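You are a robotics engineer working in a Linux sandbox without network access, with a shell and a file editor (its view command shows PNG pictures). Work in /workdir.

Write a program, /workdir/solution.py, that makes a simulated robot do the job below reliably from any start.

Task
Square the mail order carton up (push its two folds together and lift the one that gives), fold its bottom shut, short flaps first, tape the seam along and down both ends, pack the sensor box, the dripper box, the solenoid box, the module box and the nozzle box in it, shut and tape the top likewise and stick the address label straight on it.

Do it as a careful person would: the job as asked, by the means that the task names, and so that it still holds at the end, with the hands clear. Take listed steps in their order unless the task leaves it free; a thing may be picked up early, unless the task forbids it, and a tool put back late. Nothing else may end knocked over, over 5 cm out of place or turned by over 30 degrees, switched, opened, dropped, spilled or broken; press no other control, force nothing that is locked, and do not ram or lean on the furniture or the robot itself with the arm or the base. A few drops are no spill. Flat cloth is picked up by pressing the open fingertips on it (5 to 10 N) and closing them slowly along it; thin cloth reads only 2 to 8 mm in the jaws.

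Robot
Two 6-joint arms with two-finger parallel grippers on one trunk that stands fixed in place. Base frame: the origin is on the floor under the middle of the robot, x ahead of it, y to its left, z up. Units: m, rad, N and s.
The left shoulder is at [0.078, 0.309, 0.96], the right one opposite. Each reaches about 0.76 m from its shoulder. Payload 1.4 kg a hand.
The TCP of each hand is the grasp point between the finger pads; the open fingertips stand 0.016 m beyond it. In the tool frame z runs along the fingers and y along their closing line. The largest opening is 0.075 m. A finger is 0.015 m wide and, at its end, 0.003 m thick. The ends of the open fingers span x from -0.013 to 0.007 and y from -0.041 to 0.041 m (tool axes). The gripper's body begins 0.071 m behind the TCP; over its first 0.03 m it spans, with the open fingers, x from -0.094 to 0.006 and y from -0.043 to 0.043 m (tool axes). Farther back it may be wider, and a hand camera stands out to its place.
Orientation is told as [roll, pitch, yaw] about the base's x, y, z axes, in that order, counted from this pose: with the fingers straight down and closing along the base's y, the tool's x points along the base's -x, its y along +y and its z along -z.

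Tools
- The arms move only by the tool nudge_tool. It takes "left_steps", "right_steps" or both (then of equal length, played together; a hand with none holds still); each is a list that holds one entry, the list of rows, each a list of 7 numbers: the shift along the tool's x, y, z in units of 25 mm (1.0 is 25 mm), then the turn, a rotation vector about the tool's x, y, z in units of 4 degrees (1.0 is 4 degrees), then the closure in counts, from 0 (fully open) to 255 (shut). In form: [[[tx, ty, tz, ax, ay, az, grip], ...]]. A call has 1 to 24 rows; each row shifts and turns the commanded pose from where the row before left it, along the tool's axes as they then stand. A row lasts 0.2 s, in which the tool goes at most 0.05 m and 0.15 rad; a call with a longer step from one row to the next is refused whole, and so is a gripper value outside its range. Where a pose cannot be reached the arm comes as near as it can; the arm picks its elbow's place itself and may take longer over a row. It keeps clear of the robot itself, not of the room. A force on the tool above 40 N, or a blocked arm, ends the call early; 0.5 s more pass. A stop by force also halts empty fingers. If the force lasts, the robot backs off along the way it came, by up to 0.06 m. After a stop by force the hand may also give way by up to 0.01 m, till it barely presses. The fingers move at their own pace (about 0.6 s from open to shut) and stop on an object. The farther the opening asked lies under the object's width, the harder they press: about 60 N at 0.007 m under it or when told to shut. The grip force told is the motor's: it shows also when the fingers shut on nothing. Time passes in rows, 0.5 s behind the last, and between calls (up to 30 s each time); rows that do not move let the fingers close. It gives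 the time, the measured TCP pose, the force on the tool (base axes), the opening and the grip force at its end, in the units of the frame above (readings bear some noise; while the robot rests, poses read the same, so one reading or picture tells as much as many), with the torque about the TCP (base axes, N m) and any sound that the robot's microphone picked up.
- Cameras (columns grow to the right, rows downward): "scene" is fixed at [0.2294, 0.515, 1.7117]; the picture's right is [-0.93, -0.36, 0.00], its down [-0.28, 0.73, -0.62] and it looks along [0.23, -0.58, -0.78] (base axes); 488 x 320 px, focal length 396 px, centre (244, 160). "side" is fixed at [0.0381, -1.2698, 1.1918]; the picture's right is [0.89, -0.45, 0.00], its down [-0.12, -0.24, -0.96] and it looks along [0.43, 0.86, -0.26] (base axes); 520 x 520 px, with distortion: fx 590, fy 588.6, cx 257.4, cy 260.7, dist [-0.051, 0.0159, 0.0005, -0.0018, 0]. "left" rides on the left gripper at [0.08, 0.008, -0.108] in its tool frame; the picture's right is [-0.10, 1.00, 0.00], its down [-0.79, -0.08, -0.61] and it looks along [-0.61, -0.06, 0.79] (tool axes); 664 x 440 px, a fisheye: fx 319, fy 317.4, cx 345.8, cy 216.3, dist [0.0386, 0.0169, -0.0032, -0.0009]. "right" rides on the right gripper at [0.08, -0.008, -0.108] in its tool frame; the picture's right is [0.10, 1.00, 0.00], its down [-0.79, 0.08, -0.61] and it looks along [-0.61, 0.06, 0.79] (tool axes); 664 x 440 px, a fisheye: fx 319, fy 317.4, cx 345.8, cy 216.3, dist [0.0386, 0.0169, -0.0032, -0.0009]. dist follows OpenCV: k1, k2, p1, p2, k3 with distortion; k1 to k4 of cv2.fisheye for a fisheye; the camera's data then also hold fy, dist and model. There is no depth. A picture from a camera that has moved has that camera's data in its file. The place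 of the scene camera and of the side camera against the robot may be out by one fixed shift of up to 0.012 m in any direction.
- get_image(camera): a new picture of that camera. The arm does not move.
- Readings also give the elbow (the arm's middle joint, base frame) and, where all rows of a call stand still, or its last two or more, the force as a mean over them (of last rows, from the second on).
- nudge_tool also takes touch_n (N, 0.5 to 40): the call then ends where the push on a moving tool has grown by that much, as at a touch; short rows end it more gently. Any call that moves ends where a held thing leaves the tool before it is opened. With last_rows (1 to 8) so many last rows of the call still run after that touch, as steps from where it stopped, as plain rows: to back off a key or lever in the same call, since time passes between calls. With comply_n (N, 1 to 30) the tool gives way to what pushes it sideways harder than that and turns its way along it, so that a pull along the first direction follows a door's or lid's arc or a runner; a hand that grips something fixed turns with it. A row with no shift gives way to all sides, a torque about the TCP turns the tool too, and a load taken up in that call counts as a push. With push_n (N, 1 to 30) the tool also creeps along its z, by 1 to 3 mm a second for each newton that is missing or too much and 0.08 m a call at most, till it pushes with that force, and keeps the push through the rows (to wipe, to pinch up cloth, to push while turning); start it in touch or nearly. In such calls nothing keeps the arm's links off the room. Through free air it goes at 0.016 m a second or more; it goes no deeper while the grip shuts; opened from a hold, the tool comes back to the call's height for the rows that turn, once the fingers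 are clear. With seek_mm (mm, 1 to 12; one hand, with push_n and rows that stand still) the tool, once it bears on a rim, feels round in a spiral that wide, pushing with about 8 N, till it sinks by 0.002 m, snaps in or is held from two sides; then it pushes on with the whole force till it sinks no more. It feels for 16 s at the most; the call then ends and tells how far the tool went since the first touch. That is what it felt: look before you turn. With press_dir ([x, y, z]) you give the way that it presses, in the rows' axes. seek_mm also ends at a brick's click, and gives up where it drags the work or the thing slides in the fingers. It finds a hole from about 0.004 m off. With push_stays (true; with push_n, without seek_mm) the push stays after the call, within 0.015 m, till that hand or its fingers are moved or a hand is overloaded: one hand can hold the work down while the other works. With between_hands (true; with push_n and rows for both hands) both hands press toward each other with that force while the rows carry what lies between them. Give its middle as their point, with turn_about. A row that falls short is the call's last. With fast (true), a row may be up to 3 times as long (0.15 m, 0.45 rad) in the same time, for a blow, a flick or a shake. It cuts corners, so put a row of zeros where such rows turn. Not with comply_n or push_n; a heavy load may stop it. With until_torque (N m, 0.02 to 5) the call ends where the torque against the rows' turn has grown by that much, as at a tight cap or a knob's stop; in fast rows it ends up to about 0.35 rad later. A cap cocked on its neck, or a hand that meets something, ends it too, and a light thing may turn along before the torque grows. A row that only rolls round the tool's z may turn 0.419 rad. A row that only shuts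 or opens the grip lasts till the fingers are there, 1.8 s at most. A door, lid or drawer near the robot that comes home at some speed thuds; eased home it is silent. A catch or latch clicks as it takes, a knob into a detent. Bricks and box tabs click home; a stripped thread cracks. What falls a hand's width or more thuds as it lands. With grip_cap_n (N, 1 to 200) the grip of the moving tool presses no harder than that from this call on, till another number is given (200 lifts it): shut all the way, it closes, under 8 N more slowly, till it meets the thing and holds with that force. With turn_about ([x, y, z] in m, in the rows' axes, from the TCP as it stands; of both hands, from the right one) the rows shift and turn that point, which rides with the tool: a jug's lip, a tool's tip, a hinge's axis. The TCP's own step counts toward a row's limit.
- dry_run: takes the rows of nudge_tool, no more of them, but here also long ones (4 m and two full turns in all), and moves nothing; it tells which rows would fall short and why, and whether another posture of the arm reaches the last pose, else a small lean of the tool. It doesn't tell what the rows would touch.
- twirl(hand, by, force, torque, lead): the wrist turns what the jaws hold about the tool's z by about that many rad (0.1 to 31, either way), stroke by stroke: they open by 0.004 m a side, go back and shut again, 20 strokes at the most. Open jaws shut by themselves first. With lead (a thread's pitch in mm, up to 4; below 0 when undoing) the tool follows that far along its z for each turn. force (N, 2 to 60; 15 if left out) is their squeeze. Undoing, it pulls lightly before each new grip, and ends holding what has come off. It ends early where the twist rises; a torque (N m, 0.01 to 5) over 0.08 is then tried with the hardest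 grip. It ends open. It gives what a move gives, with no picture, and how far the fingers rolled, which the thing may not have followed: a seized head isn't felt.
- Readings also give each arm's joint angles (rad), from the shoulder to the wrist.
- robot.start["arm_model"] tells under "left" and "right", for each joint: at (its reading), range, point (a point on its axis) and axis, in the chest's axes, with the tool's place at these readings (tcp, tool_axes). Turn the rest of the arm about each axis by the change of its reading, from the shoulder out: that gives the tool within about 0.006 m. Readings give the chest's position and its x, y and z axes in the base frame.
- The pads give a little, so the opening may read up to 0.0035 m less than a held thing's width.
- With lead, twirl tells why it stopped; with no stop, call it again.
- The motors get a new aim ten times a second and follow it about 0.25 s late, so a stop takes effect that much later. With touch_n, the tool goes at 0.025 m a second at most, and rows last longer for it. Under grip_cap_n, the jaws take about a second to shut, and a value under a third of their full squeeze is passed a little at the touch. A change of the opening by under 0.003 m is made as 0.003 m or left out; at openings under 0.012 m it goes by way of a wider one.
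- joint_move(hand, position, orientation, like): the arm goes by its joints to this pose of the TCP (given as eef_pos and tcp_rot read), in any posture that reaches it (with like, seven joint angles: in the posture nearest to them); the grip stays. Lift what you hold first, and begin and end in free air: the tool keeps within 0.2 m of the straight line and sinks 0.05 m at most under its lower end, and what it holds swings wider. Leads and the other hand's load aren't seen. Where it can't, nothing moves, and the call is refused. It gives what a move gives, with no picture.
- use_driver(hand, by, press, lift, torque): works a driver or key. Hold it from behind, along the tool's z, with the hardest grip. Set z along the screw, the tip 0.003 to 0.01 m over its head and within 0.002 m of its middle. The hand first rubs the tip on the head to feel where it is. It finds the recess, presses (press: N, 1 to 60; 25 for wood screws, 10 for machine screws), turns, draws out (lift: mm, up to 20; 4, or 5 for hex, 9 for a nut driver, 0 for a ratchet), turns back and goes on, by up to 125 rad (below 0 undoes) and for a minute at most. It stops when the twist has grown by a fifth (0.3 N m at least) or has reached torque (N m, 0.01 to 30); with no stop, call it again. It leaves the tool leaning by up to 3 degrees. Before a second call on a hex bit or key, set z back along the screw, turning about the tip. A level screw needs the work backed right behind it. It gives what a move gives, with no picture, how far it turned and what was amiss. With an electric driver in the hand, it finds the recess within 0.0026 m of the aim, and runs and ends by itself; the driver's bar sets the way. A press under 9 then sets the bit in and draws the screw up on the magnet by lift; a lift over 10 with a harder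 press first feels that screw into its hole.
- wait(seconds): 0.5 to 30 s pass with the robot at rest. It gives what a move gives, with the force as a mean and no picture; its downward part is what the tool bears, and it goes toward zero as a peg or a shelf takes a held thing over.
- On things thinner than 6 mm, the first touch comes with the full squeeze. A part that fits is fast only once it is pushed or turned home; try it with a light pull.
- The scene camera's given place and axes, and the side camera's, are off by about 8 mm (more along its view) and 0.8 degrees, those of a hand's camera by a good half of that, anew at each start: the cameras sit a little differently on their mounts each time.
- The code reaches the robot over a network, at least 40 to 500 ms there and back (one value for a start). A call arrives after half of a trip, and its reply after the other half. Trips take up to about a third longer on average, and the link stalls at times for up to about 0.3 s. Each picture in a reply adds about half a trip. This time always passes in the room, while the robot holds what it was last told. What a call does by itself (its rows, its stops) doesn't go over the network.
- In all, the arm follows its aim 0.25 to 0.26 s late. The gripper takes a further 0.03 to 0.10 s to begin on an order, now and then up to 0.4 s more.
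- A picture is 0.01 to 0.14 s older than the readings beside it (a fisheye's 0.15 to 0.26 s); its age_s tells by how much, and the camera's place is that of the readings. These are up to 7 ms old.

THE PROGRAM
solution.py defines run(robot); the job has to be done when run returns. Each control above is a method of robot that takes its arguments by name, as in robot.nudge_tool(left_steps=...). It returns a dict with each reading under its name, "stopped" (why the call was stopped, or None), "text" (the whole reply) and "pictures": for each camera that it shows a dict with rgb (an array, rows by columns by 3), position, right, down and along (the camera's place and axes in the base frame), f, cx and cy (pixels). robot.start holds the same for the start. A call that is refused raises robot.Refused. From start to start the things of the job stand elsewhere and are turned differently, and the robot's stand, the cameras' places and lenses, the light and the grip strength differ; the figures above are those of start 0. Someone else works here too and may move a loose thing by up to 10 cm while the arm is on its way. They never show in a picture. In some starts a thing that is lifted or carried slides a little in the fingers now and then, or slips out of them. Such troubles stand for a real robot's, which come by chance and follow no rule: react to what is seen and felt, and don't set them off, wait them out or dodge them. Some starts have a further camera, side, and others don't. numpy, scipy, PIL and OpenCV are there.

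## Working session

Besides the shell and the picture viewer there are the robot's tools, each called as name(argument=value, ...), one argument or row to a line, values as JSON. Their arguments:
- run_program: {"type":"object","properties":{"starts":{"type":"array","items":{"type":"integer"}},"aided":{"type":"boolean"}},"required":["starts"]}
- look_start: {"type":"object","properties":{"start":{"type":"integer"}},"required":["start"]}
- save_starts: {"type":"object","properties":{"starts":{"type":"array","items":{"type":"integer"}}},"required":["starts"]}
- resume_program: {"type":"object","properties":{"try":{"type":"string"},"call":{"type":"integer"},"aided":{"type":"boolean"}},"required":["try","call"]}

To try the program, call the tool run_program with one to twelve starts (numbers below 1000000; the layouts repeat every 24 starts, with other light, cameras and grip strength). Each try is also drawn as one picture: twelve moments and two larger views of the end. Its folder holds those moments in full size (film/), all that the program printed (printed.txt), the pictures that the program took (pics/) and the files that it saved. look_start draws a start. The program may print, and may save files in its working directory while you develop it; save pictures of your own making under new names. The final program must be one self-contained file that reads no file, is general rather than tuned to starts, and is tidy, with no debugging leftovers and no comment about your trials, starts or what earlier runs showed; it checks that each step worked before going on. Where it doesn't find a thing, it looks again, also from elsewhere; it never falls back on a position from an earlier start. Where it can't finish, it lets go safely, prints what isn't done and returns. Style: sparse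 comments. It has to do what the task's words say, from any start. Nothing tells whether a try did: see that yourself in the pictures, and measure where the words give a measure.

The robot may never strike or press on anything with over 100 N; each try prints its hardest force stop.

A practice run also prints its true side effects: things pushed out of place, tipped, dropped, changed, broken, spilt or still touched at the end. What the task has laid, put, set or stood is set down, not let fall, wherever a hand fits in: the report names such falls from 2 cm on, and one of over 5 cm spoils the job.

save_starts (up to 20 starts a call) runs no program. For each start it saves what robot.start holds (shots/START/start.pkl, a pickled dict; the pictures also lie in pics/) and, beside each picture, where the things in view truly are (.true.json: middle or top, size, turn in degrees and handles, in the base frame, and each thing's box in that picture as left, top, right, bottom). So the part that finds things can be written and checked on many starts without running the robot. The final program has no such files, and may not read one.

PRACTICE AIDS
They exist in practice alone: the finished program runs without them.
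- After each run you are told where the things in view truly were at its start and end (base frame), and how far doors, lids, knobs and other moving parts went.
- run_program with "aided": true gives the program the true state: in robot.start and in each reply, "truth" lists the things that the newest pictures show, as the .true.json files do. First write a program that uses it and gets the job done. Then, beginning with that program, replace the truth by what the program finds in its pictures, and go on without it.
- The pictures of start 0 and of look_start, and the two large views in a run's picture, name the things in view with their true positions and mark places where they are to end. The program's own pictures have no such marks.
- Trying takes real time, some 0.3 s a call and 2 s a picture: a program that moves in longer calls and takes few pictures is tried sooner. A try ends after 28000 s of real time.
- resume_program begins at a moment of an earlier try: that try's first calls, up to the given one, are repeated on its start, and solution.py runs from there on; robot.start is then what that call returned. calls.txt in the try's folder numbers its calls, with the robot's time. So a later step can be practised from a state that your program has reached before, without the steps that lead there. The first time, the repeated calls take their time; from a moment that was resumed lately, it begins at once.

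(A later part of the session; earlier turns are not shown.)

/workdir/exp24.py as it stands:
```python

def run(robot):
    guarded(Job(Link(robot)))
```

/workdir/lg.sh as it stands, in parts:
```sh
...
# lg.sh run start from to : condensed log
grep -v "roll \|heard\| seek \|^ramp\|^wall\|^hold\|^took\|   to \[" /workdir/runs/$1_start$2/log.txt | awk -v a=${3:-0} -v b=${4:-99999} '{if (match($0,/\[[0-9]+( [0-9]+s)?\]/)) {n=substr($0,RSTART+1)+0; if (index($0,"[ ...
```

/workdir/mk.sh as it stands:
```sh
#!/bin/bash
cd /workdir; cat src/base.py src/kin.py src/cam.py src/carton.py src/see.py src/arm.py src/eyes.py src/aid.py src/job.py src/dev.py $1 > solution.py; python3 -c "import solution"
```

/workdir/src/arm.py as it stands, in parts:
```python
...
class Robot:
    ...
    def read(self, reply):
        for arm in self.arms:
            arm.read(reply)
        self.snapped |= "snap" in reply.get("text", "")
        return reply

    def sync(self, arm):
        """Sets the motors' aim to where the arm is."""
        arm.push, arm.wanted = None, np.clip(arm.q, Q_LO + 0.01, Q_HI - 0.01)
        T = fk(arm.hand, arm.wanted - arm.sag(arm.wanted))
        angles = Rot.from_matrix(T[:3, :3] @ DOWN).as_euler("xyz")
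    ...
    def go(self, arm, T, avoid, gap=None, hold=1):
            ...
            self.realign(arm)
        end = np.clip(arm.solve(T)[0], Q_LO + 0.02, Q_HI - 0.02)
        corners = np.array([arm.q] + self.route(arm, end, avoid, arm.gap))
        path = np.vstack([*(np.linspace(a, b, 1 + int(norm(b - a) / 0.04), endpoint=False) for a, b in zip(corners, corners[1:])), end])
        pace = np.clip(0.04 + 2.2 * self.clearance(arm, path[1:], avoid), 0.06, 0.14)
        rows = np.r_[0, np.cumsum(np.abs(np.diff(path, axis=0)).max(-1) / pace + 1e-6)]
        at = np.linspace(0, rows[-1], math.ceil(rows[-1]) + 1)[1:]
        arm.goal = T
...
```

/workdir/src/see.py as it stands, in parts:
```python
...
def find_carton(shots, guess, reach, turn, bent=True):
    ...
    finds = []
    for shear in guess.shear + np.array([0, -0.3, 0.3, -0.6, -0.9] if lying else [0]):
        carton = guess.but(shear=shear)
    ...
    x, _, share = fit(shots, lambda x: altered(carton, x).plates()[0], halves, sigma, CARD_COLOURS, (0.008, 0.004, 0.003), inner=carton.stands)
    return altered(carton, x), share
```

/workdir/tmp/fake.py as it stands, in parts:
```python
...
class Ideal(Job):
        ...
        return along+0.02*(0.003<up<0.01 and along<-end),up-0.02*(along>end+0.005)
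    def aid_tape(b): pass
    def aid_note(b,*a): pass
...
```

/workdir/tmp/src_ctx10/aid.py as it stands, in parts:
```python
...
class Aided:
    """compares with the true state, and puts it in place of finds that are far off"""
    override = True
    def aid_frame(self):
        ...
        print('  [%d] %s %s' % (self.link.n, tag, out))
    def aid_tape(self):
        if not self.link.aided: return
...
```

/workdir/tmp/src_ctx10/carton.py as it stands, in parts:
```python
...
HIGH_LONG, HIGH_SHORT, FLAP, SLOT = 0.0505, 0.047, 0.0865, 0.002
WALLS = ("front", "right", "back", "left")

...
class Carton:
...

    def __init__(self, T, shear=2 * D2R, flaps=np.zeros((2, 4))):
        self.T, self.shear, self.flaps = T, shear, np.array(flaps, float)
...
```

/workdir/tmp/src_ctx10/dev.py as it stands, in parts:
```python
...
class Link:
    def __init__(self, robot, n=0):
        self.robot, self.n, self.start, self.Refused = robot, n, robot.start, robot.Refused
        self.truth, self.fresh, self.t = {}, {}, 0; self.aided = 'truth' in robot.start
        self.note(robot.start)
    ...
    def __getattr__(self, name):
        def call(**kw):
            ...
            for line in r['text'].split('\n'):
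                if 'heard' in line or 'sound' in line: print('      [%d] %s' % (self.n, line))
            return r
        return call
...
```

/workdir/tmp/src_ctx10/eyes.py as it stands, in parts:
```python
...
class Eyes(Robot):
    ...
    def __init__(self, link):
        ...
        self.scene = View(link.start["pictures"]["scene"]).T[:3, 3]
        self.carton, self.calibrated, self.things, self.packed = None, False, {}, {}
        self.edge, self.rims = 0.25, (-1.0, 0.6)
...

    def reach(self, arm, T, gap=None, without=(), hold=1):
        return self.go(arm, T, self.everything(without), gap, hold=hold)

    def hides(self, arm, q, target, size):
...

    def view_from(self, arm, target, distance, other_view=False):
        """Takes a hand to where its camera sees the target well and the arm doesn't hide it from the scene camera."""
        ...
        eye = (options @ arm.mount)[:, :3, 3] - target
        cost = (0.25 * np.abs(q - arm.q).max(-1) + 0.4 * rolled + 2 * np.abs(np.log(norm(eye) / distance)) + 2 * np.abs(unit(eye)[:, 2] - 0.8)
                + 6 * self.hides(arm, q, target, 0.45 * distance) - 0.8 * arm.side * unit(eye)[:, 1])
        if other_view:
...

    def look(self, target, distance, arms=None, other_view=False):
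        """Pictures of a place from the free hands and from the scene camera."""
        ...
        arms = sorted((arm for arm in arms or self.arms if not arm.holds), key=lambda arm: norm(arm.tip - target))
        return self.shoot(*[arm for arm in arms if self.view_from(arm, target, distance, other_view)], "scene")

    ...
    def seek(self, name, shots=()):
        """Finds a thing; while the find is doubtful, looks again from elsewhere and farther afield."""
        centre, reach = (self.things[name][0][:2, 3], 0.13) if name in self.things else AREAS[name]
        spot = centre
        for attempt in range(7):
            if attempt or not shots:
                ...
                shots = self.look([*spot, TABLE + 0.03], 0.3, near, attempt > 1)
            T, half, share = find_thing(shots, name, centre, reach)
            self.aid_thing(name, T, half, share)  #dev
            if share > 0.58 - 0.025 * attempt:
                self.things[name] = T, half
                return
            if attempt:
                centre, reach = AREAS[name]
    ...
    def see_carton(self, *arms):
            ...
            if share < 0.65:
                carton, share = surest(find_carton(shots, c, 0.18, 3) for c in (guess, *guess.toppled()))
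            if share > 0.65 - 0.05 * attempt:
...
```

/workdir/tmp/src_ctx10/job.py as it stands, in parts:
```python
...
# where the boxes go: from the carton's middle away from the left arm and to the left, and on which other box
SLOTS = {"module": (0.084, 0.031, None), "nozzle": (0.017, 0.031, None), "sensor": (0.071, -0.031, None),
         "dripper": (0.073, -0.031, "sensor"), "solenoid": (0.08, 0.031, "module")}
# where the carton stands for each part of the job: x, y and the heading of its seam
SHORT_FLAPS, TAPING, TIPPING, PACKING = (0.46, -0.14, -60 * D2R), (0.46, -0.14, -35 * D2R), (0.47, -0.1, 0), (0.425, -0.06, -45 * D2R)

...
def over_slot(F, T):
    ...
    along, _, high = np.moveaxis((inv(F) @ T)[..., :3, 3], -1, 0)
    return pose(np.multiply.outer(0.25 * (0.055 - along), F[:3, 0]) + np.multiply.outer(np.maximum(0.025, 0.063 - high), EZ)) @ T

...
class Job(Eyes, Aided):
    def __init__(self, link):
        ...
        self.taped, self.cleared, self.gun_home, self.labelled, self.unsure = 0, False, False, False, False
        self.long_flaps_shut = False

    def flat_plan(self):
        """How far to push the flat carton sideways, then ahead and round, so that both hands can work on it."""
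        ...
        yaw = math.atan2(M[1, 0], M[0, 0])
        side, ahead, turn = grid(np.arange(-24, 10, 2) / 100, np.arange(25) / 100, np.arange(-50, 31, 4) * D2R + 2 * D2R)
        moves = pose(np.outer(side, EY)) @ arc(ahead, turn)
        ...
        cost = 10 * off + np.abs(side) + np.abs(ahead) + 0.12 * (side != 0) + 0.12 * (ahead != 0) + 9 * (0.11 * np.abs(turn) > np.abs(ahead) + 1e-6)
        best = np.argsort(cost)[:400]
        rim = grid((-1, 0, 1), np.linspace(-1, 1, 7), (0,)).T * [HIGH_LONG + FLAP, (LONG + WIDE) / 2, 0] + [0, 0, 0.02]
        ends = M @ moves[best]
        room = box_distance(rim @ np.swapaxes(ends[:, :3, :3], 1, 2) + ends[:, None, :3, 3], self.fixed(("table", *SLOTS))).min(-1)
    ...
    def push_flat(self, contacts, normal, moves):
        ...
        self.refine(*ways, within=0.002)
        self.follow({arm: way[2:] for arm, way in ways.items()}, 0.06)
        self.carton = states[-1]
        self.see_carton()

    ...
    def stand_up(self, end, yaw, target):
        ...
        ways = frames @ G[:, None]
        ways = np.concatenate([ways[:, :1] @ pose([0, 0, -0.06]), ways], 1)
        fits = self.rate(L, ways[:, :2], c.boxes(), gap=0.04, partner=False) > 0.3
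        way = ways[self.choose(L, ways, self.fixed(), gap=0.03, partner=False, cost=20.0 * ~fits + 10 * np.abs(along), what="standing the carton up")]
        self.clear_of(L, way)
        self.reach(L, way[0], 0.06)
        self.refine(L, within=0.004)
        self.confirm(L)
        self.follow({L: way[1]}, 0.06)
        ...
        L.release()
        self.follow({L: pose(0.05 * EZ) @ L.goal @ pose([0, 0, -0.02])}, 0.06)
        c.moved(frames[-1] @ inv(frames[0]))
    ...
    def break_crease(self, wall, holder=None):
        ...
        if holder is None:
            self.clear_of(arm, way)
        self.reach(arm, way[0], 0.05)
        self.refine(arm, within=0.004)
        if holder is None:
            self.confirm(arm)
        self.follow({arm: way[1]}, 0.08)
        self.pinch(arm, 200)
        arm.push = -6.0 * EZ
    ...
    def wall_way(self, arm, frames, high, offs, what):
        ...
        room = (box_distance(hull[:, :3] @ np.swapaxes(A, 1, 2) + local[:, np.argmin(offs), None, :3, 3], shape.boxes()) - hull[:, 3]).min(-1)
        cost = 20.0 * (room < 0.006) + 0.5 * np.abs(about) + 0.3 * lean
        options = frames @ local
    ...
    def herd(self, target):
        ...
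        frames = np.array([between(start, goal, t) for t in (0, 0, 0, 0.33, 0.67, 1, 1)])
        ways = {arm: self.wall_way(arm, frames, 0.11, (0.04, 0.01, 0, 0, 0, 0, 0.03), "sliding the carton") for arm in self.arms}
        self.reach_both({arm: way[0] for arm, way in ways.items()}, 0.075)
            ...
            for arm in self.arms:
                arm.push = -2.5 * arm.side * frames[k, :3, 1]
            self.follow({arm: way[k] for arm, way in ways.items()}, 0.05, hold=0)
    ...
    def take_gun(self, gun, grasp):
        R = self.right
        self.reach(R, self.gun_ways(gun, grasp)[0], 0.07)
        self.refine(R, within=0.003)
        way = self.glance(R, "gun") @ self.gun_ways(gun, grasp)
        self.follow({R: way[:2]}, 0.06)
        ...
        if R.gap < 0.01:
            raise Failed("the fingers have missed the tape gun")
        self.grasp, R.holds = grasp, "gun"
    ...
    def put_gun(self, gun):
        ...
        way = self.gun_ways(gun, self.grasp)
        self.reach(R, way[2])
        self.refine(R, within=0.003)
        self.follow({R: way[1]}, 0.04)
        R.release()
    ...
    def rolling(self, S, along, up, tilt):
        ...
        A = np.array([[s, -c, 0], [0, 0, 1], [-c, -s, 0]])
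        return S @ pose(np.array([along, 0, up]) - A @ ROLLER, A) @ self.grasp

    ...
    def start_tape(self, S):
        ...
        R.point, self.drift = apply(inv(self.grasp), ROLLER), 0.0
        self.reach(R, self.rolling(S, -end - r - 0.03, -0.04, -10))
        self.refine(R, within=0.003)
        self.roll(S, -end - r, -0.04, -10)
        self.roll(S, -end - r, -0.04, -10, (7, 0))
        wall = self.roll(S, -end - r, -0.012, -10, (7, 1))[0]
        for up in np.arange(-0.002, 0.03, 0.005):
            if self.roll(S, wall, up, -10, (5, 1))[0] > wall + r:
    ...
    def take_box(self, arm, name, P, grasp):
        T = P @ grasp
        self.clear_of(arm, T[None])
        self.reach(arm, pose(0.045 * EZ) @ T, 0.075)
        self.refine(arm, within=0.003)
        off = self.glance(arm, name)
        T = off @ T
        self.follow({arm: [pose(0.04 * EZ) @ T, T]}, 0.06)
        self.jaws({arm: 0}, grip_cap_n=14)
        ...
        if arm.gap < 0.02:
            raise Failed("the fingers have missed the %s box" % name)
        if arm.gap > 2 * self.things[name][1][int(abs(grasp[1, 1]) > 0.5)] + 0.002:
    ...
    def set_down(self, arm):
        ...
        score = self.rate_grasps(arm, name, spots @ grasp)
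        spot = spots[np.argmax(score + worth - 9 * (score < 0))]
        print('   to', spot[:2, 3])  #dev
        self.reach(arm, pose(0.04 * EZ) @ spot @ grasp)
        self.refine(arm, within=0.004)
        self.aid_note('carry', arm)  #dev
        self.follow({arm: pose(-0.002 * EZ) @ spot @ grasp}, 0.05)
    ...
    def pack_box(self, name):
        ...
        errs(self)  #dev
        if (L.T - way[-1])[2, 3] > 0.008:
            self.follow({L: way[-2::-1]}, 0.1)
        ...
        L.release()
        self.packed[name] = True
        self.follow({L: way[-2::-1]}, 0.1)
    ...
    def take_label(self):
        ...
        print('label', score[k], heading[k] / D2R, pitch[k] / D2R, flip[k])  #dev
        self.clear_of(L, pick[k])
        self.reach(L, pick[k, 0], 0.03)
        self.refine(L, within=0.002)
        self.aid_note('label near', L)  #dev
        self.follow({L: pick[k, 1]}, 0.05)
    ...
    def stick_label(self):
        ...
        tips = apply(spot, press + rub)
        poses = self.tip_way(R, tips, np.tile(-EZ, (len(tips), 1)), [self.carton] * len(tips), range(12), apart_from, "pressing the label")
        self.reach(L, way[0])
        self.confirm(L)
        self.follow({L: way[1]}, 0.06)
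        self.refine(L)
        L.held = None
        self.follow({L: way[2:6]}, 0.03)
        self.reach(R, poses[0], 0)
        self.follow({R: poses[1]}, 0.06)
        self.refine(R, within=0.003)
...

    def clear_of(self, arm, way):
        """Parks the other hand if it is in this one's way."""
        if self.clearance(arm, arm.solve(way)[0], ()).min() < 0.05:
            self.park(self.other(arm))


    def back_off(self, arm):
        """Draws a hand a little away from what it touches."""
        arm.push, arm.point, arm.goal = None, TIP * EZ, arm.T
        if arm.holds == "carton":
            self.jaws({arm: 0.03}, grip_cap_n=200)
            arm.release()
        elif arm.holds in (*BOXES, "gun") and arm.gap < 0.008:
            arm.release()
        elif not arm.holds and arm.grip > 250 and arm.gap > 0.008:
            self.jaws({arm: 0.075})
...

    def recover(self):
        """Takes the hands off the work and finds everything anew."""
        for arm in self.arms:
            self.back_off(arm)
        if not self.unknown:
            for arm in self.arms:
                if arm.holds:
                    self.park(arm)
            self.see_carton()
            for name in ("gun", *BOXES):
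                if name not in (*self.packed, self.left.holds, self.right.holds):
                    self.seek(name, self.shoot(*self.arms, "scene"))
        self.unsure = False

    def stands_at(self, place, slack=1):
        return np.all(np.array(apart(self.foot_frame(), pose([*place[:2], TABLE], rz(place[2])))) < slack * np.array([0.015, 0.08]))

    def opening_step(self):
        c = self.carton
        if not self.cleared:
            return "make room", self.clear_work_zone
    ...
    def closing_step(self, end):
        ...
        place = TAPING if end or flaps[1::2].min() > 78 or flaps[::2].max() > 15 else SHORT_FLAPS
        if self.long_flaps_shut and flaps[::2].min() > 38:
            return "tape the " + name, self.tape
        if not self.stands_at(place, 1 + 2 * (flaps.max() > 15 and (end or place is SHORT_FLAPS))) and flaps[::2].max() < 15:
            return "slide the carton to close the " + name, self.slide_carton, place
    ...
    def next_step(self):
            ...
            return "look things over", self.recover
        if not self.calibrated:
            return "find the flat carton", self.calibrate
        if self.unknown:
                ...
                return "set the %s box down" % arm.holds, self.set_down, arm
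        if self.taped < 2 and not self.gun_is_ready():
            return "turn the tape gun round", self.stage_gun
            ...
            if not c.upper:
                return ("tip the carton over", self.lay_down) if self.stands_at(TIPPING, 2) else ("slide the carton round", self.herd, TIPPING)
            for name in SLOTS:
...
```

View /workdir/tmp/o.png

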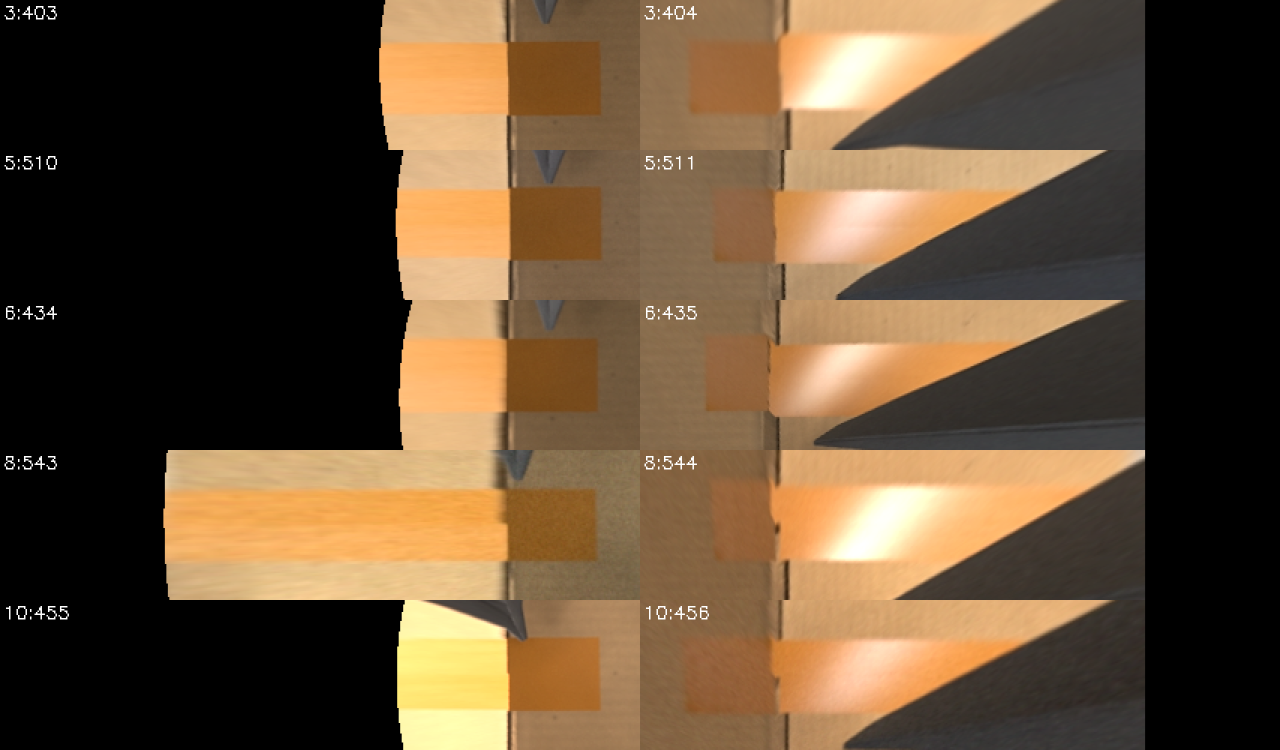

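```bash
cd /workdir && cat > tmp/q2.py <<'E'
import sys; sys.path.insert(0,'/workdir/tmp')
from tape import *
def contrast(shot,S,along,up,normal,shift=0):
    a,u,y=grid(along,up,(-0.04,-0.034,-0.01,0,0.01,0.034,0.04)); P=apply(S,np.c_[a,y+shift,u]); uv=shot.project(P)
    ok=(shot.kinds(uv)<len(KINDS)-2)&(unit(shot.T[:3,3]-P)@S[:3,:3]@normal>0.15); t=shot.sample(shot.tone,uv)[0]; on=np.abs(y)<0.02
    if min((ok&on).sum(),(ok&~on).sum())<6: return None
    return np.median(t[ok&on],0)-np.median(t[ok&~on],0)
end=LONG/2+CARD
for s in (3,5,6,8,10):
    L=[d for d in logged(63,s) if d['tag']=='tape ends']
    for d in L:
        sh=shot_of(d); S=seam(Carton(*d['carton'])); dn=-np.linspace(0.012,0.03,5)
        print(s,d['name'][0],*[None if c is None else c.round(2) for c in (contrast(sh,S,(-end,),dn,-EX),contrast(sh,S,(end,),dn,EX),contrast(sh,S,np.linspace(-0.1,-0.02,9),(0,),EZ),contrast(sh,S,np.linspace(0.02,0.1,9),(0,),EZ),contrast(sh,S,(end if d['name']=='left' else -end,),dn-0.06,EX*(1 if d['name']=='left' else -1)))])
E
python3 tmp/q2.py
```

```text
3 l None [ 0.21 -0.52 -0.34] None [ 0.14 -0.25 -0.07] [ 0.   -0.01 -0.  ]
3 r [ 0.16 -0.19 -0.13] None [-0.01  0.15  0.34] None [0.   0.   0.01]
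3 s None [ 0.2  -0.43 -0.26] [ 0.21 -0.49 -0.23] [ 0.19 -0.37 -0.19] None
5 l None [ 0.21 -0.51 -0.32] None [ 0.15 -0.27 -0.08] [-0.   -0.    0.01]
5 r [ 0.13 -0.08 -0.03] None [0.05 0.08 0.17] None [ 0.  0. -0.]
5 s None None [ 0.2  -0.47 -0.23] [ 0.21 -0.48 -0.26] None
6 l None [ 0.21 -0.51 -0.26] None [ 0.12 -0.16 -0.02] [0.   0.   0.02]
6 r [ 0.14 -0.12 -0.03] None [0.03 0.05 0.12] None [0. 0. 0.]
6 s None [ 0.21 -0.47 -0.23] [ 0.21 -0.46 -0.24] [ 0.21 -0.47 -0.24] None
8 l None [ 0.22 -0.52 -0.29] [ 0.16 -0.26 -0.06] [ 0.17 -0.31 -0.14] [0.   0.   0.04]
8 r [ 0.12 -0.1   0.01] None [-0.01  0.15  0.37] None [-0.    0.   -0.01]
8 s None None None [ 0.21 -0.48 -0.27] None
10 l None [ 0.2  -0.51 -0.25] None [ 0.09 -0.28 -0.13] [0.   0.   0.01]
10 r [ 0.13 -0.1  -0.03] None [0.04 0.09 0.16] None [ 0.    0.   -0.01]
10 s None None [ 0.2  -0.44 -0.24] [ 0.21 -0.5  -0.26] None
```

```bash
cd /workdir && cat > tmp/ed1.py <<'E'
import re
def edit(path, pairs):
    s = open(path).read()
    for a, b in pairs:
        assert s.count(a) == 1, (path, s.count(a), a)
        s = s.replace(a, b)
    open(path, 'w').write(s)
def method(path, name, text):
    s = open(path).read()
    m = re.search(r'^( *)def %s\(.*\n(?:(?:\1 .*)?\n)*' % name, s, re.M)
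    assert m, name
    tail = re.search(r'\n*$', m.group(0)).group(0)
    open(path, 'w').write(s[:m.start()] + (text.strip('\n') + tail if text.strip() else '') + s[m.end():])
E
cat > tmp/e1.py <<'E'
import sys; sys.path.insert(0,'/workdir/tmp')
from ed1 import *
edit('src/carton.py', [('WALLS = ("front", "right", "back", "left")', 'WALLS = ("front", "right", "back", "left")  #dev\nFLAT = 2 * D2R'), ('shear=2 * D2R, flaps', 'shear=FLAT, flaps')])
edit('src/see.py', [('for shear in guess.shear + np.array([0, -0.3, 0.3, -0.6, -0.9] if lying else [0]):', 'for shear in np.unique(np.maximum(guess.shear + np.array([0, -0.3, 0.3, -0.6, -0.9, -3] if lying else [0]), FLAT)):'),
 ('    return altered(carton, x), share\n', '''    carton = altered(carton, x)
    return carton.but(shear=FLAT) if carton.shear < 0.12 else carton, share


def tape_contrast(shot, S, along, up, normal):
    """How much the seam's band differs from the card beside it on a patch of the shut carton; 0 where that isn't in view."""
    x, z, y = grid(along, up, (-0.042, -0.035, -0.01, 0, 0.01, 0.035, 0.042))
    points, band = apply(S, np.c_[x, y, z]), np.abs(y) < 0.02
    uv = shot.project(points)
    seen = ~among("dark", "hidden")[shot.kinds(uv)] & (unit(shot.T[:3, 3] - points) @ S[:3, :3] @ normal > 0.15)
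    if min((seen & band).sum(), (seen & ~band).sum()) < 6:
        return 0.0
    tone = shot.sample(shot.tone, uv)[0]
    return norm(np.median(tone[seen & band], 0) - np.median(tone[seen & ~band], 0))
''')])
edit('src/arm.py', [('''        end = np.clip(arm.solve(T)[0], Q_LO + 0.02, Q_HI - 0.02)
        corners = np.array([arm.q] + self.route(arm, end, avoid, arm.gap))
''', '''        end = np.clip(arm.solve(T)[0], Q_LO + 0.02, Q_HI - 0.02)
        early = gap is not None and self.clearance(arm, arm.q, avoid, gap=gap) > 0.008
        corners = np.array([arm.q] + self.route(arm, end, avoid, gap if early else arm.gap))
        if early:
            arm.grip = closure(gap)
''')])
edit('src/eyes.py', [('self.carton, self.calibrated, self.things, self.packed = None, False, {}, {}', 'self.carton, self.calibrated, self.things, self.packed, self.doubtful = None, False, {}, set(), set()'),
 ('''        centre, reach = (self.things[name][0][:2, 3], 0.13) if name in self.things else AREAS[name]
        spot = centre
''', '''        guess = self.things[name][0] if name in self.things else None
        centre, reach = AREAS[name] if guess is None else (guess[:2, 3], 0.13)
        spot = centre
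        self.doubtful.add(name)
'''), ('find_thing(shots, name, centre, reach)', 'find_thing(shots, name, centre, reach, guess)'),
 ('''                self.things[name] = T, half
                return
''', '''                self.things[name] = T, half
                return self.doubtful.remove(name)
'''),
 ('for c in (guess, *guess.toppled()))', 'for c in (guess, guess.but(shear=max(guess.shear, 1.2)), *guess.toppled()))'),
 ('''    def reach(self, arm, T, gap=None, without=(), hold=1):
        return self.go(arm, T, self.everything(without), gap, hold=hold)
''', '''    def reach(self, arm, T, gap=None, hold=1):
        self.go(arm, T, self.everything(), gap, hold)
''')])
method('src/eyes.py', 'glance', '''
    def is_gone(self, shots, name):
        """Whether bare table shows where a thing should be."""
        T, half = self.things[name]
        points = np.vstack([apply(T @ P, 0.55 * size * grid(*[(-1, 0, 1)] * 3).T) for P, size in BULK.get(name, [(np.eye(4), half)])[:2]])
        return any(np.mean(shot.kinds(shot.project(points)) == KINDS.index("table")) > 0.2 for shot in shots)

    def glance(self, arm, name):
        """Checks from close by that a thing is still where it was; gives the small move that it is off by."""
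        (old, size), shots = self.things[name], self.shoot(arm, "scene")
        T, half, share = find_thing(shots, name, old[:2, 3], 0.12, old)
        if name in BOXES and T[:3, 0] @ old[:3, 0] < 0:
            T = T @ pose(np.zeros(3), rz(math.pi))
        T, half, share = self.aid_thing(name, T, half, share, old)  #dev
        moved = np.any(np.array(apart(T, old)) > [0.014, 0.2]) or np.any(half != size)
        if share > 0.4 and not moved:
            self.things[name] = T, half
            return T @ inv(old)
        if share > 0.55 or self.is_gone(shots, name):
            self.doubtful.add(name)
            raise Failed("the %s isn't where it was" % name)
        return np.eye(4)

    def shows_inside(self, name):
        """Whether a box's colour shows through the mouth of the open carton."""
        M = self.carton.middle
        mouth = apply(M, grid((HIGH_LONG,), np.linspace(-0.46, 0.46, 40) * LONG, np.linspace(-0.44, 0.44, 30) * WIDE).T)
        shots = self.look(M[:3, 3], 0.36, [self.left], steep=True)
        share = max(np.mean(shot.kinds(shot.project(mouth)) == KINDS.index(BOXES[name][0])) for shot in shots)
        print('   inside', name, share)  #dev
        return share > 0.008
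''')
edit('src/eyes.py', [('def view_from(self, arm, target, distance, other_view=False):', 'def view_from(self, arm, target, distance, other_view=False, steep=False):'),
 ('2 * np.abs(unit(eye)[:, 2] - 0.8)\n', '(2 + 18 * steep) * np.abs(unit(eye)[:, 2] - 0.8 - 0.2 * steep)\n'),
 ('def look(self, target, distance, arms=None, other_view=False):', 'def look(self, target, distance, arms=None, other_view=False, steep=False):'),
 ('self.view_from(arm, target, distance, other_view)]', 'self.view_from(arm, target, distance, other_view, steep)]')])
edit('src/dev.py', [("                if 'heard' in line or 'sound' in line: print('      [%d] %s' % (self.n, line))\n", """                key = ''.join(ch for ch in line if ch.isalpha())[:40]
                if 'heard' in line: print('      [%d] %s' % (self.n, line))
                elif key not in self.known and not line.startswith(('left_', 'right_', 'chest', 'time_s')) and name != 'get_image': self.known.add(key); print('      [%d] TEXT %s' % (self.n, line[:250]))
"""), ("self.truth, self.fresh, self.t = {}, {}, 0;", "self.truth, self.fresh, self.t, self.known = {}, {}, 0, set();")])
method('src/aid.py', 'aid_tape', '')

J = 'src/job.py'
edit(J, [('''SLOTS = {"module": (0.084, 0.031, None), "nozzle": (0.017, 0.031, None), "sensor": (0.071, -0.031, None),
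         "dripper": (0.073, -0.031, "sensor"), "solenoid": (0.08, 0.031, "module")}''', '''SLOTS = {"module": (0.088, 0.033, None), "nozzle": (0.003, 0.033, None), "sensor": (0.071, -0.033, None),
         "dripper": (0.073, -0.033, "sensor"), "solenoid": (0.081, 0.033, "module")}'''),
 ('(0.47, -0.1, 0), (0.425, -0.06, -45 * D2R)', '(0.48, -0.1, 0), (0.425, -0.03, -42 * D2R)'),
 ('np.multiply.outer(0.25 * (0.055 - along), F[:3, 0])', 'np.multiply.outer(0.25 * np.minimum(0.055 - along, 0), F[:3, 0])'),
 ('''        self.long_flaps_shut = False

''', '''        self.long_flaps_shut, self.given_up = False, False
        self.ledge, self.strips, self.drift = 0.006, 0, 0.0

'''),
 ('np.arange(-24, 10, 2) / 100', 'np.arange(-24, 25, 2) / 100'),
 ('''        best = np.argsort(cost)[:400]
        rim = grid((-1, 0, 1), np.linspace(-1, 1, 7), (0,)).T * [HIGH_LONG + FLAP, (LONG + WIDE) / 2, 0] + [0, 0, 0.02]
''', '''        nearest = M[0, 3] + side * M[0, 1] - (HIGH_LONG + FLAP) * M[0, 0] - 0.14 * abs(M[0, 1])
        cost += 100 * np.maximum(0.225 - nearest, 0) * (ahead != 0)
        best = np.argsort(cost)[:600]
        rim = grid((-1, 0, 1), np.linspace(-1, 1, 7), (0,)).T * [HIGH_LONG + FLAP, (LONG + WIDE) / 2, 0] + [0, 0, 0.02]
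        rim = np.vstack([rim, [[-0.04, -0.26, 0.03], [-0.06, -0.31, 0.05]]])
'''),
 ('''        self.follow({arm: way[2:] for arm, way in ways.items()}, 0.06)
        self.carton = states[-1]
''', '''        self.follow({arm: way[2:-1] for arm, way in ways.items()}, 0.06)
        self.follow({arm: pose(np.clip(arm.goal - arm.T, -0.02, 0.02)[:3, 3] * [1, 1, 0]) @ arm.goal for arm in ways}, 0.04)
        self.follow({arm: way[-1] for arm, way in ways.items()}, 0.08)
        self.carton = states[-1]
'''),
 ('''        ways = np.concatenate([ways[:, :1] @ pose([0, 0, -0.06]), ways], 1)
        fits = self.rate(L, ways[:, :2], c.boxes(), gap=0.04, partner=False) > 0.3
''', '''        ways = np.concatenate([pose(-0.05 * frames[0, :3, 0]) @ ways[:, :1], ways], 1)
        fits = self.rate(L, ways[:, :2], c.boxes(), gap=0.04, partner=False) > 0.3
'''),
 ('''        self.clear_of(L, way)
        self.reach(L, way[0], 0.06)
        self.refine(L, within=0.004)
''', '''        self.approach(L, way, 0.06, 0.004)
'''),
 ('self.follow({L: pose(0.05 * EZ) @ L.goal @ pose([0, 0, -0.02])}, 0.06)', 'self.follow({L: pose(0.05 * EZ) @ L.goal}, 0.06)'),
 ('cost = 20.0 * (room < 0.006) + 0.5 * np.abs(about) + 0.3 * lean', 'cost = 20.0 * (room < 0.003) + 1.0 * (inward > 0) + 0.5 * np.abs(about) + 0.3 * lean'),
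 ('ways = {arm: self.wall_way(arm, frames, 0.11, (0.04', 'high = 0.065 if self.carton.upper else 0.11\n        ways = {arm: self.wall_way(arm, frames, high, (0.04'),
 ('arm.push = -2.5 * arm.side', 'arm.push = -min(2.5 * k - 2.5, 5) * arm.side'),
 ('''        self.reach(R, self.gun_ways(gun, grasp)[0], 0.07)
        self.refine(R, within=0.003)
''', '''        self.approach(R, self.gun_ways(gun, grasp), 0.07)
'''),
 ('''            raise Failed("the fingers have missed the tape gun")''', '''            self.doubtful.add("gun")
            raise Failed("the fingers have missed the tape gun")'''),
 ('''        self.reach(R, way[2])
        self.refine(R, within=0.003)
''', '''        self.approach(R, way[::-1])
'''),
 ('A @ ROLLER, A) @ self.grasp', 'A @ ROLLER, A) @ TAPING_GRASP'),
 ('''        self.reach(R, self.rolling(S, -end - r - 0.03, -0.04, -10))
        self.refine(R, within=0.003)
        self.roll(S, -end - r, -0.04, -10)
        self.roll(S, -end - r, -0.04, -10, (7, 0))
''', '''        self.reach(R, self.rolling(S, -end - r - 0.03, -0.05, -10))
        self.refine(R, within=0.003)
        self.roll(S, -end - r, -0.05, -10)
        self.roll(S, -end - r, -0.05, -10, (7, 0))
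'''),
 ('np.arange(-0.002, 0.03, 0.005)', 'np.arange(-0.002, 0.05, 0.005)'),
 ('''        self.clear_of(arm, T[None])
        self.reach(arm, pose(0.045 * EZ) @ T, 0.075)
        self.refine(arm, within=0.003)
        off = self.glance(arm, name)
        T = off @ T
''', '''        self.approach(arm, [pose(0.045 * EZ) @ T, T], 0.075)
        T = self.glance(arm, name) @ T
'''),
 ('''            raise Failed("the fingers have missed the %s box" % name)''', '''            self.doubtful.add(name)
            raise Failed("the fingers have missed the %s box" % name)'''),
 ('''        spot = spots[np.argmax(score + worth - 9 * (score < 0))]
''', '''        spot = spots[np.argmax(score + worth - 9 * (score < 0) + 9 * np.minimum(score, 0))]
'''),
 ('''        self.reach(arm, pose(0.04 * EZ) @ spot @ grasp)
        self.refine(arm, within=0.004)
''', '''        self.approach(arm, [pose(0.04 * EZ) @ spot @ grasp, spot @ grasp], within=0.004)
'''),
 ('if (L.T - way[-1])[2, 3] > 0.008:', 'if (L.T - way[-1])[2, 3] > 0.016:'),
 ('self.packed[name] = True', 'self.packed.add(name)'),
 ('''        self.clear_of(L, pick[k])
        self.reach(L, pick[k, 0], 0.03)
        self.refine(L, within=0.002)
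''', '''        self.approach(L, pick[k], 0.03, 0.002)
        self.glance(L, "feeder")
'''),
 ('''        self.clear_of(arm, way)
        self.reach(arm, way[0], 0.05)
        self.refine(arm, within=0.004)
        self.confirm(arm)
        self.follow({arm: way[1]}, 0.08)
        self.pinch(arm, 60)
''', '''        self.approach(arm, way, 0.05, 0.004)
        self.confirm(arm)
        self.follow({arm: way[1]}, 0.08)
        self.pinch(arm, 60)
'''),
 ('''        if self.long_flaps_shut and flaps[::2].min() > 38:
            return "tape the " + name, self.tape
''', '''        if self.long_flaps_shut and flaps[::2].min() > 38:
            return ("tape the " + name, self.tape) if self.can_tape() else ("slide the carton round", self.herd, TAPING)
'''),
 ('if self.stands_at(TIPPING, 2) else', 'if self.stands_at(TIPPING, (3.4, 2, 2)) else'),
])
method(J, 'square', '''
    def pin_way(self):
        """Poses of the left fingertips that find the table, the flat carton's near rim and the ledge of its lower layer."""
        c, yaw = self.carton, math.atan2(*self.carton.T[1::-1, 0])
        steps = [[-0.035, 0, 0.05], [-0.018, 0, 0.014], [-0.014, 0, 0.002], [0, 0, 0.002], [0.013, 0, 0]]
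        heading, lean, roll = grid(np.arange(-60, 21, 10), np.arange(35, 66, 5), np.arange(-120, 121, 15)) * D2R
        A = aimed(yaw + heading, lean, roll)
        options = tip_pose(apply(c.T, np.array([-HIGH_LONG - FLAP, -0.025, -CARD / 2]) + steps), A[:, None])
        opened = [box for a in (40, 90, 125) for box in c.but(shear=a * D2R).boxes(without=(0, 4, 8, 9, 10, 11))]
        cost = 4 * np.abs(A[:, 2, 0]) + np.abs(heading) + 3 * np.abs(lean - 0.95)
        return options[self.choose(self.left, options, self.fixed(("table",)), opened, 0, False, cost, "holding the lower layer")]

    def pin_layer(self, way):
        """Feels for the table and then for the lower layer's ledge, and bears down on that."""
        L = self.left
        L.push = -4 * EZ
        self.follow({L: way[2]}, 0.03, hold=2)
        floor = L.tip[2]
        L.push = -2 * EZ
        self.follow({L: way[3]}, 0.02)
        L.push = None
        self.follow({L: pose((floor - TABLE + self.ledge) * EZ) @ way[4]}, 0.01)
        L.push = -4 * EZ
        self.settle(L)
        step = L.tip[2] - floor
        print('pin', round(floor - TABLE, 4), round(step, 4), self.ledge, (apply(inv(self.carton.T), L.tip) * 1e3).round())  #dev
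        if not 0.0018 < step < 0.0075:
            self.ledge += 0.0015 * np.sign(0.004 - step)
            raise Failed("the left fingertips have missed the lower layer")
        for force in (8, 12, 16):
            L.push = -force * EZ
            self.settle(L, hold=1)

    def square(self):
        """Pushes the flat carton's right fold toward the left hand, which holds its lower layer, and lifts it up and over."""
        L, R, c = self.left, self.right, self.carton
        C, pin = c.T, self.pin_way()
        table, *rest = self.fixed()
        # the right wall's angle, the fingertips' place along and off it, and how hard they push and lift
        angle, radius, off, push, lift = np.array([
            (2, 0.19, -0.05, 0, 0), (2, 0.188, 0.006, 0, -3), (2, 0.166, 0.008, 4, -3), (12, 0.164, 0.008, 8, 1.5), (25, 0.163, 0.009, 6, 1.5),
            (40, 0.158, 0.009, 4, 1), (55, 0.148, 0.007, 2, 0), *((a, 0.13, CARD, 0, 0) for a in (75, 95, 115, 127, 138, 115, 95, 80))]).T
        tips = apply(C, (rx(-angle * D2R) @ np.c_[0 * off, -radius, -off][..., None])[..., 0] + [-0.022, -LONG / 2, CARD / 2])
        heading, lean, roll = grid(np.arange(30, 101, 5), np.arange(30, 66, 5), np.arange(-120, 121, 15)) * D2R
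        options = tip_pose(tips, aimed(math.atan2(C[1, 0], C[0, 0]) + heading, lean, roll)[:, None])
        hull = aimed(heading, lean, roll) @ FINGER_HULL.T
        ramp = np.arctan2(hull[:, 2], -hull[:, 1]).max(-1)
        k = self.choose(R, options, rest, [table], 0, L.solve(pin[-1])[0], 2 * ramp, "lifting the fold")
        way = options[k]
        print('ramp', (np.array([ramp[k], heading[k], lean[k], roll[k]]) / D2R).round())  #dev
        self.reach_both({L: pin[0], R: way[0]}, 0)
        self.confirm(L, R)
        self.follow({L: pin[1], R: way[1]}, 0.06)
        self.refine(L, R)
        self.pin_layer(pin)
        held, inward = L.tip, unit(pin[-1, :3, 3] - way[2, :3, 3])
        for k in range(1, len(way) - 3):
            R.push, L.push = push[k] * inward + lift[k] * EZ, -0.5 * push[k] * inward - 16 * EZ
            self.follow({R: way[k], L: L.goal}, 0.04 if k < 7 else 0.08, hold=0)
            self.carton = c.but(shear=min(angle[k], 90) * D2R)
            print('      lift', angle[k], ((R.T - R.goal)[:3, 3] @ C[:3, :3] * 1e3).round(), ((L.tip - held) @ C[:3, :3] * 1e3).round(), R.force, L.force)  #dev
            if norm(L.tip - held) > 0.025 or (k > 5 and R.miss > 0.045):
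                raise Failed("the fold doesn't give")
        self.link.wait(seconds=8)
        self.follow({R: way[-3:]}, 0.08, hold=0)
        L.push = R.push = None
        self.follow({L: [pose(0.004 * EZ) @ L.goal, pin[1], pin[0]], R: pose(-0.05 * C[:3, 1]) @ way[-1]}, 0.08)
        self.see_carton()
''')
method(J, 'tape', '''
    def can_tape(self):
        r, end = ROLLER_R, LONG / 2 + CARD
        steps = (-end - r - 0.03, -0.05, -10), (-end, 0.03, -10), (0.085, r, -45), (end + r, -0.05, -48), (end + r, -0.045, -15)
        return self.right.solve(np.array([self.rolling(self.seam_frame(), *step) for step in steps]))[1].min() > 0.05

    def tape_shows(self):
        """Looks at both ends of the shut carton; tells whether tape shows on both and on both halves of the seam."""
        S, end = self.seam_frame(), LONG / 2 + CARD
        for arm in self.arms:
            target = apply(S, [arm.side * end, 0, -0.02])
            options = self.viewpoints(arm, target, (0.18, 0.24, 0.3), (20, 30, 40, 50, 60), range(-90, 91, 30))[0]
            outside = unit((options @ arm.mount)[:, :3, 3] - target) @ S[:3, 0] * arm.side
            self.reach(arm, options[self.choose(arm, options[:, None], self.everything(), cost=-2 * outside, what="looking at the tape")], hold=2)
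        shots = self.shoot(*self.arms, "scene")
        patches = [((side * end,), -np.linspace(0.015, 0.035, 5), side * EX) for side in (-1, 1)]
        patches += [(side * np.linspace(0.01, 0.11, 11), (0,), EZ) for side in (-1, 1)]
        contrasts = [max(tape_contrast(shot, S, *patch) for shot in shots) for patch in patches]
        print('tape contrasts', np.round(contrasts, 2))  #dev
        return min(contrasts) > 0.08

    def tape(self):
        self.park(self.left)
        self.take_gun(self.things["gun"][0], TAPING_GRASP)
        self.see_carton()
        S = self.seam_frame()
        self.start_tape(S)
        self.aid_note('mid tape')  #dev
        self.end_tape(S)
        self.strips += 1
        self.park(self.left)
        self.put_gun(self.gun_spot)
        self.carton.flaps[self.carton.upper] = math.pi / 2
        self.see_carton()
        self.tag = 'tape ends'  #dev
        if self.carton.flaps[self.carton.upper, ::2].min() > 70 * D2R and (self.tape_shows() or self.strips > 2):
            self.taped, self.strips, self.long_flaps_shut = self.taped + 1, 0, False
''')
method(J, 'clear_of', '''
    def clear_of(self, arm, way):
        """Parks the other hand if it is in this one's way."""
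        if self.clearance(arm, arm.solve(np.array(way))[0], ()).min() < 0.05:
            self.park(self.other(arm))

    def approach(self, arm, way, gap=None, within=0.003):
        self.clear_of(arm, way)
        self.reach(arm, way[0], gap)
        self.refine(arm, within=within)
''')
edit(J, [('''        elif arm.holds in (*BOXES, "gun") and arm.gap < 0.008:
            arm.release()
''', '''        elif arm.holds in (*BOXES, "gun"):
            self.jaws({arm: 0})
            if arm.gap < 0.008:
                self.doubtful.add(arm.holds)
                arm.release()
'''), ('self.refine(arm, within=within)\n\n\n', 'self.refine(arm, within=within)\n\n')])
method(J, 'recover', '''
    def recover(self):
        """Takes the hands off the work, and finds the carton and whatever else may have moved anew."""
        for arm in self.arms:
            self.back_off(arm)
        if not self.unknown:
            for arm in self.arms:
                if arm.holds:
                    self.park(arm)
            self.see_carton()
            shots = self.shoot("scene")
            for name in ("gun", "feeder", *BOXES):
                if name in (*self.packed, self.left.holds, self.right.holds) or not (name in self.doubtful or self.is_gone(shots, name)):
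                    continue
                if name in BOXES and self.carton.stands and self.carton.upper and self.shows_inside(name):
                    self.packed.add(name)
                elif name != "feeder" or not (self.labelled or self.left.holds):
                    self.seek(name)
        self.unsure = False
''')
method(J, 'stands_at', '''
    def stands_at(self, place, slack=1):
        F = self.foot_frame()
        off = np.r_[F[:2, 3], math.atan2(F[1, 0], F[0, 0])] - place
        return np.all(np.abs(off) < np.multiply(slack, [0.013, 0.013, 0.08]))
''')
edit(J, [('''        if not self.calibrated:
            return "find the flat''', '''        for arm in self.arms:
            if arm.holds == "gun":
                return "lay the tape gun down", self.put_gun, self.gun_spot
            if arm.holds in BOXES:
                return "set the %s box down" % arm.holds, self.set_down, arm
        if self.given_up:
            return None if self.gun_home or self.gun_spot is None else ("put the tape gun back", self.return_gun)
        if not self.calibrated:
            return "find the flat'''), ('''        for arm in self.arms:
            if arm.holds == "gun":
                return "lay the tape gun down", self.put_gun, self.gun_spot
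            if arm.holds in BOXES:
                return "set the %s box down" % arm.holds, self.set_down, arm
        if self.taped < 2''', '        if self.taped < 2')])
method(J, 'work', '''
    def attempt(self, words, method, *arguments):
        self.aid_step(words)  #dev
        try:
            method(*arguments)
        except (Failed, ValueError, self.link.Refused) as error:
            print("Couldn't %s: %s" % (words, error))
            if not isinstance(error, Failed): import traceback; print(traceback.format_exc())  #dev
            self.unsure = True

    def work(self):
        tries = collections.Counter()
        while step := self.next_step():
            tries[step[0]] += 1
            if tries[step[0]] <= (4 if self.unsure else 10):
                self.attempt(*step)
                tries["look things over"] *= self.unsure
            elif self.given_up:
                break
            else:
                print("Gave up trying to", step[0])
                self.given_up, self.unsure, tries = True, False, collections.Counter()
        for arm in self.arms:
            self.attempt("draw back", self.back_off, arm)
            self.attempt("draw back", self.park, arm)
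        left = [*["shutting and taping the bottom"] * (self.taped < 1), *("packing the %s box" % name for name in SLOTS if name not in self.packed),
                *["shutting and taping the top"] * (self.taped < 2), *["the label"] * (not self.labelled),
                *["putting the tape gun back"] * (self.gun_spot is not None and not self.gun_home)]
        print("Not done: " + ", ".join(left) if left else "The carton is packed, taped and labelled.")
''')
E
cp -r src tmp/src_ctx11; python3 tmp/e1.py && ./mk.sh exp24.py && sed -i 's/    def aid_tape(b): pass/    def tape_shows(b): return True\n    def is_gone(b,*a): return False\n    def pin_layer(b,way): b.follow({b.left:way[2:]})/' tmp/fake.py && (time (python3 tmp/fake.py 0 1 2 3 > tmp/f0.txt & python3 tmp/fake.py 4 5 6 7 > tmp/f1.txt; wait)); cat tmp/f0.txt tmp/f1.txt | cut -c1-150
```

```text
0
   END t 1239 cpu 24 taped 2 packed 5 gun 1 label 1
1
   END t 1216 cpu 50 taped 2 packed 5 gun 1 label 1
2
   END t 1224 cpu 71 taped 2 packed 5 gun 1 label 1
3
   END t 1212 cpu 95 taped 2 packed 5 gun 1 label 1
4
   END t 1244 cpu 24 taped 2 packed 5 gun 1 label 1
5
   END t 1213 cpu 48 taped 2 packed 5 gun 1 label 1
6
   END t 1205 cpu 69 taped 2 packed 5 gun 1 label 1
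7
   END t 1192 cpu 93 taped 2 packed 5 gun 1 label 1
real	1m43.523s
user	3m4.708s
sys	0m3.122s
```

```bash
cd /workdir && cat tmp/fk[0-7]/log.txt | grep "tight\|reach \|^wall" | sed 's/99999[0-9]*//g; s/00000[0-9]*//g' | cut -c1-60 | sort | uniq -c | sort -rn | head -20; grep -h "^pack" tmp/fk[03]/log.txt | cut -c1-80
```

```text
      6    tight reaching into the carton left 0.15
      4 wall right -1.0 0.0 29. 0.016176914536239723
      4    tight reaching into the carton left 0.13
      3    tight reaching into the carton left 0.14
      3    tight pressing the label right -0.28
      3    tight pressing the label right -0.25
      2 wall right -1.0 0.0 29. 0.016176914536239793
      2    tight pressing the label right -0.27
      1 wall right -1.0 0.0 29. 0.01617691453623977
      1 wall right -1.0 0.0 29. 0.01617691453623975
      1 wall left -1.0 -29. 40.0 0.00725007463150569
      1 wall left -1.0 -29. 40.0 0.0072500746315056555
      1 wall left -1.0 -29. 40.0 0.007250074631505631
      1 wall left -1.0 -29. 40.0 0.007250074631505624
      1 wall left -1.0 -29. 40.0 0.007250074631505621
      1 wall left -1.0 -29. 40.0 0.0072500746315056
      1 wall left -1.0 -29. 40.0 0.0072500746315055965
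      1 wall left -1.0 -29. 40.0 0.00725007463150559
      1    tight reaching into the carton left -0.03
      1    tight reaching into the carton left -0.02
pack module 0.37 tilt 40.0 [-0.022  0.     0.007]
pack nozzle 1.0 tilt 14.0 [0.022 0.    0.008]
pack sensor 1.0 tilt 40.0 [-0.011  0.     0.006]
pack dripper 1.0 tilt 45.0 [0.    0.    0.005]
pack solenoid 1.0 tilt 45.0 [-0.011  0.     0.006]
pack module 1.0 tilt 45.0 [-0.011  0.     0.007]
pack nozzle 0.36 tilt 14.0 [0.022 0.    0.008]
pack sensor 1.0 tilt 35.0 [-0.011  0.     0.006]
pack dripper 0.98 tilt 50.0 [0.011 0.    0.005]
pack solenoid 1.0 tilt 45.0 [-0.011  0.     0.006]
```

```bash
cd /workdir && cat > tmp/q3.py <<'E'
import sys; sys.path.insert(0,'/workdir/tmp')
from fake import *
from builtins import print
b=Ideal(Link(Fake(0))); b.setup(0); b.packed=set(SLOTS); L,R=b.arms
for place in (TAPING,(0.46,-0.14,-45*D2R),(0.48,-0.11,-25*D2R),(0.44,-0.16,-35*D2R),(0.49,-0.14,-35*D2R)):
    b.carton=standing(place).but(flaps=np.full((2,4),math.pi/2)); spot=b.label_spot()
    for flip in (1,-1):
        way=b.label_way(spot,frame(EX,y=flip*EZ)); 
        press=[(0.03,0,0.07),(0.03,0,0.015),(0.03,0,0),(0,0,0)]; rub=[(x,y,0) for y,s in ((0,1),(0.028,-1),(-0.028,1)) for x in (-0.058*s,0,0.058*s)]
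        tips=apply(spot,press+rub); heading,lean,roll=grid(np.arange(-75,76,15),np.arange(0,81,10),np.arange(-105,106,15))*D2R
        A=aimed(R.heading(tips[0])+heading,lean,roll); table,*rest=b.fixed(); L.gap=0
        print(np.round(place,2),flip,L.solve(way)[1].min().round(2),np.array([b.rate(R,tip_pose(t,A)[:,None],rest,[table]+b.carton.boxes(),0,L.solve(way[5])[0] if i<4 else False,900).max() for i,t in enumerate(tips)]).round(1))
E
python3 tmp/q3.py; grep -h "^label" tmp/fk[0-7]/log.txt | cut -c1-70
```

```text
[ 0.46 -0.14 -0.61] 1 0.72 [1. 1. 1. 1. 1. 1. 1. 1. 1. 1. 1. 1. 1.]
[ 0.46 -0.14 -0.61] -1 0.31 [1. 1. 1. 1. 1. 1. 1. 1. 1. 1. 1. 1. 1.]
[ 0.46 -0.14 -0.79] 1 0.61 [1. 1. 1. 1. 1. 1. 1. 1. 1. 1. 1. 1. 1.]
[ 0.46 -0.14 -0.79] -1 0.45 [1. 1. 1. 1. 1. 1. 1. 1. 1. 1. 1. 1. 1.]
[ 0.48 -0.11 -0.44] 1 0.81 [1. 1. 1. 1. 1. 1. 1. 1. 1. 1. 1. 1. 1.]
[ 0.48 -0.11 -0.44] -1 0.21 [1. 1. 1. 1. 1. 1. 1. 1. 1. 1. 1. 1. 1.]
[ 0.44 -0.16 -0.61] 1 0.76 [1. 1. 1. 1. 1. 1. 1. 1. 1. 1. 1. 1. 1.]
[ 0.44 -0.16 -0.61] -1 0.27 [1. 1. 1. 1. 1. 1. 1. 1. 1. 1. 1. 1. 1.]
[ 0.49 -0.14 -0.61] 1 0.69 [1. 1. 1. 1. 1. 1. 1. 1. 1. 1. 1. 1. 1.]
[ 0.49 -0.14 -0.61] -1 0.34 [1. 1. 1. 1. 1. 1. 1. 1. 1. 1. 1. 1. 1.]
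label 0.49550589437311493 -20.0 20.0 -1.0
label 0.9795547738652893 -10.0 10.0 -1.0
label 0.8930057254614379 0.0 25.0 -1.0
label 1.0 -10.0 25.0 -1.0
label 0.8904912056368963 -10.0 25.0 -1.0
label 1.0 0.0 10.0 1.0
label 1.0 0.0 10.0 1.0
```

```bash
cd /workdir && cat > tmp/e2.py <<'E'
import sys; sys.path.insert(0,'/workdir/tmp')
from ed1 import *
edit('src/job.py', [('''        poses = self.tip_way(R, tips, np.tile(-EZ, (len(tips), 1)), [self.carton] * len(tips), range(12), apart_from, "pressing the label")
        self.reach(L, way[0])
''', '''        self.approach(L, way)
'''), ('''        L.held = None
        self.follow({L: way[2:6]}, 0.03)
''', '''        L.held = None
        poses = self.tip_way(R, tips, np.tile(-EZ, (len(tips), 1)), [self.carton] * len(tips), range(12), apart_from, "pressing the label")
        self.follow({L: way[2:6]}, 0.03)
''')])
edit('src/aid.py', [('override = True', 'override = False')])
E
python3 tmp/e2.py && ./mk.sh exp24.py && python3 tmp/fake.py 14 | cut -c1-150; grep -h "tight" tmp/fk14/log.txt
```

```text
14
   END t 1214 cpu 24 taped 2 packed 5 gun 1 label 1
   tight reaching into the carton left -0.03
   tight reaching into the carton left 0.14
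   tight reaching into the carton left 0.12
```

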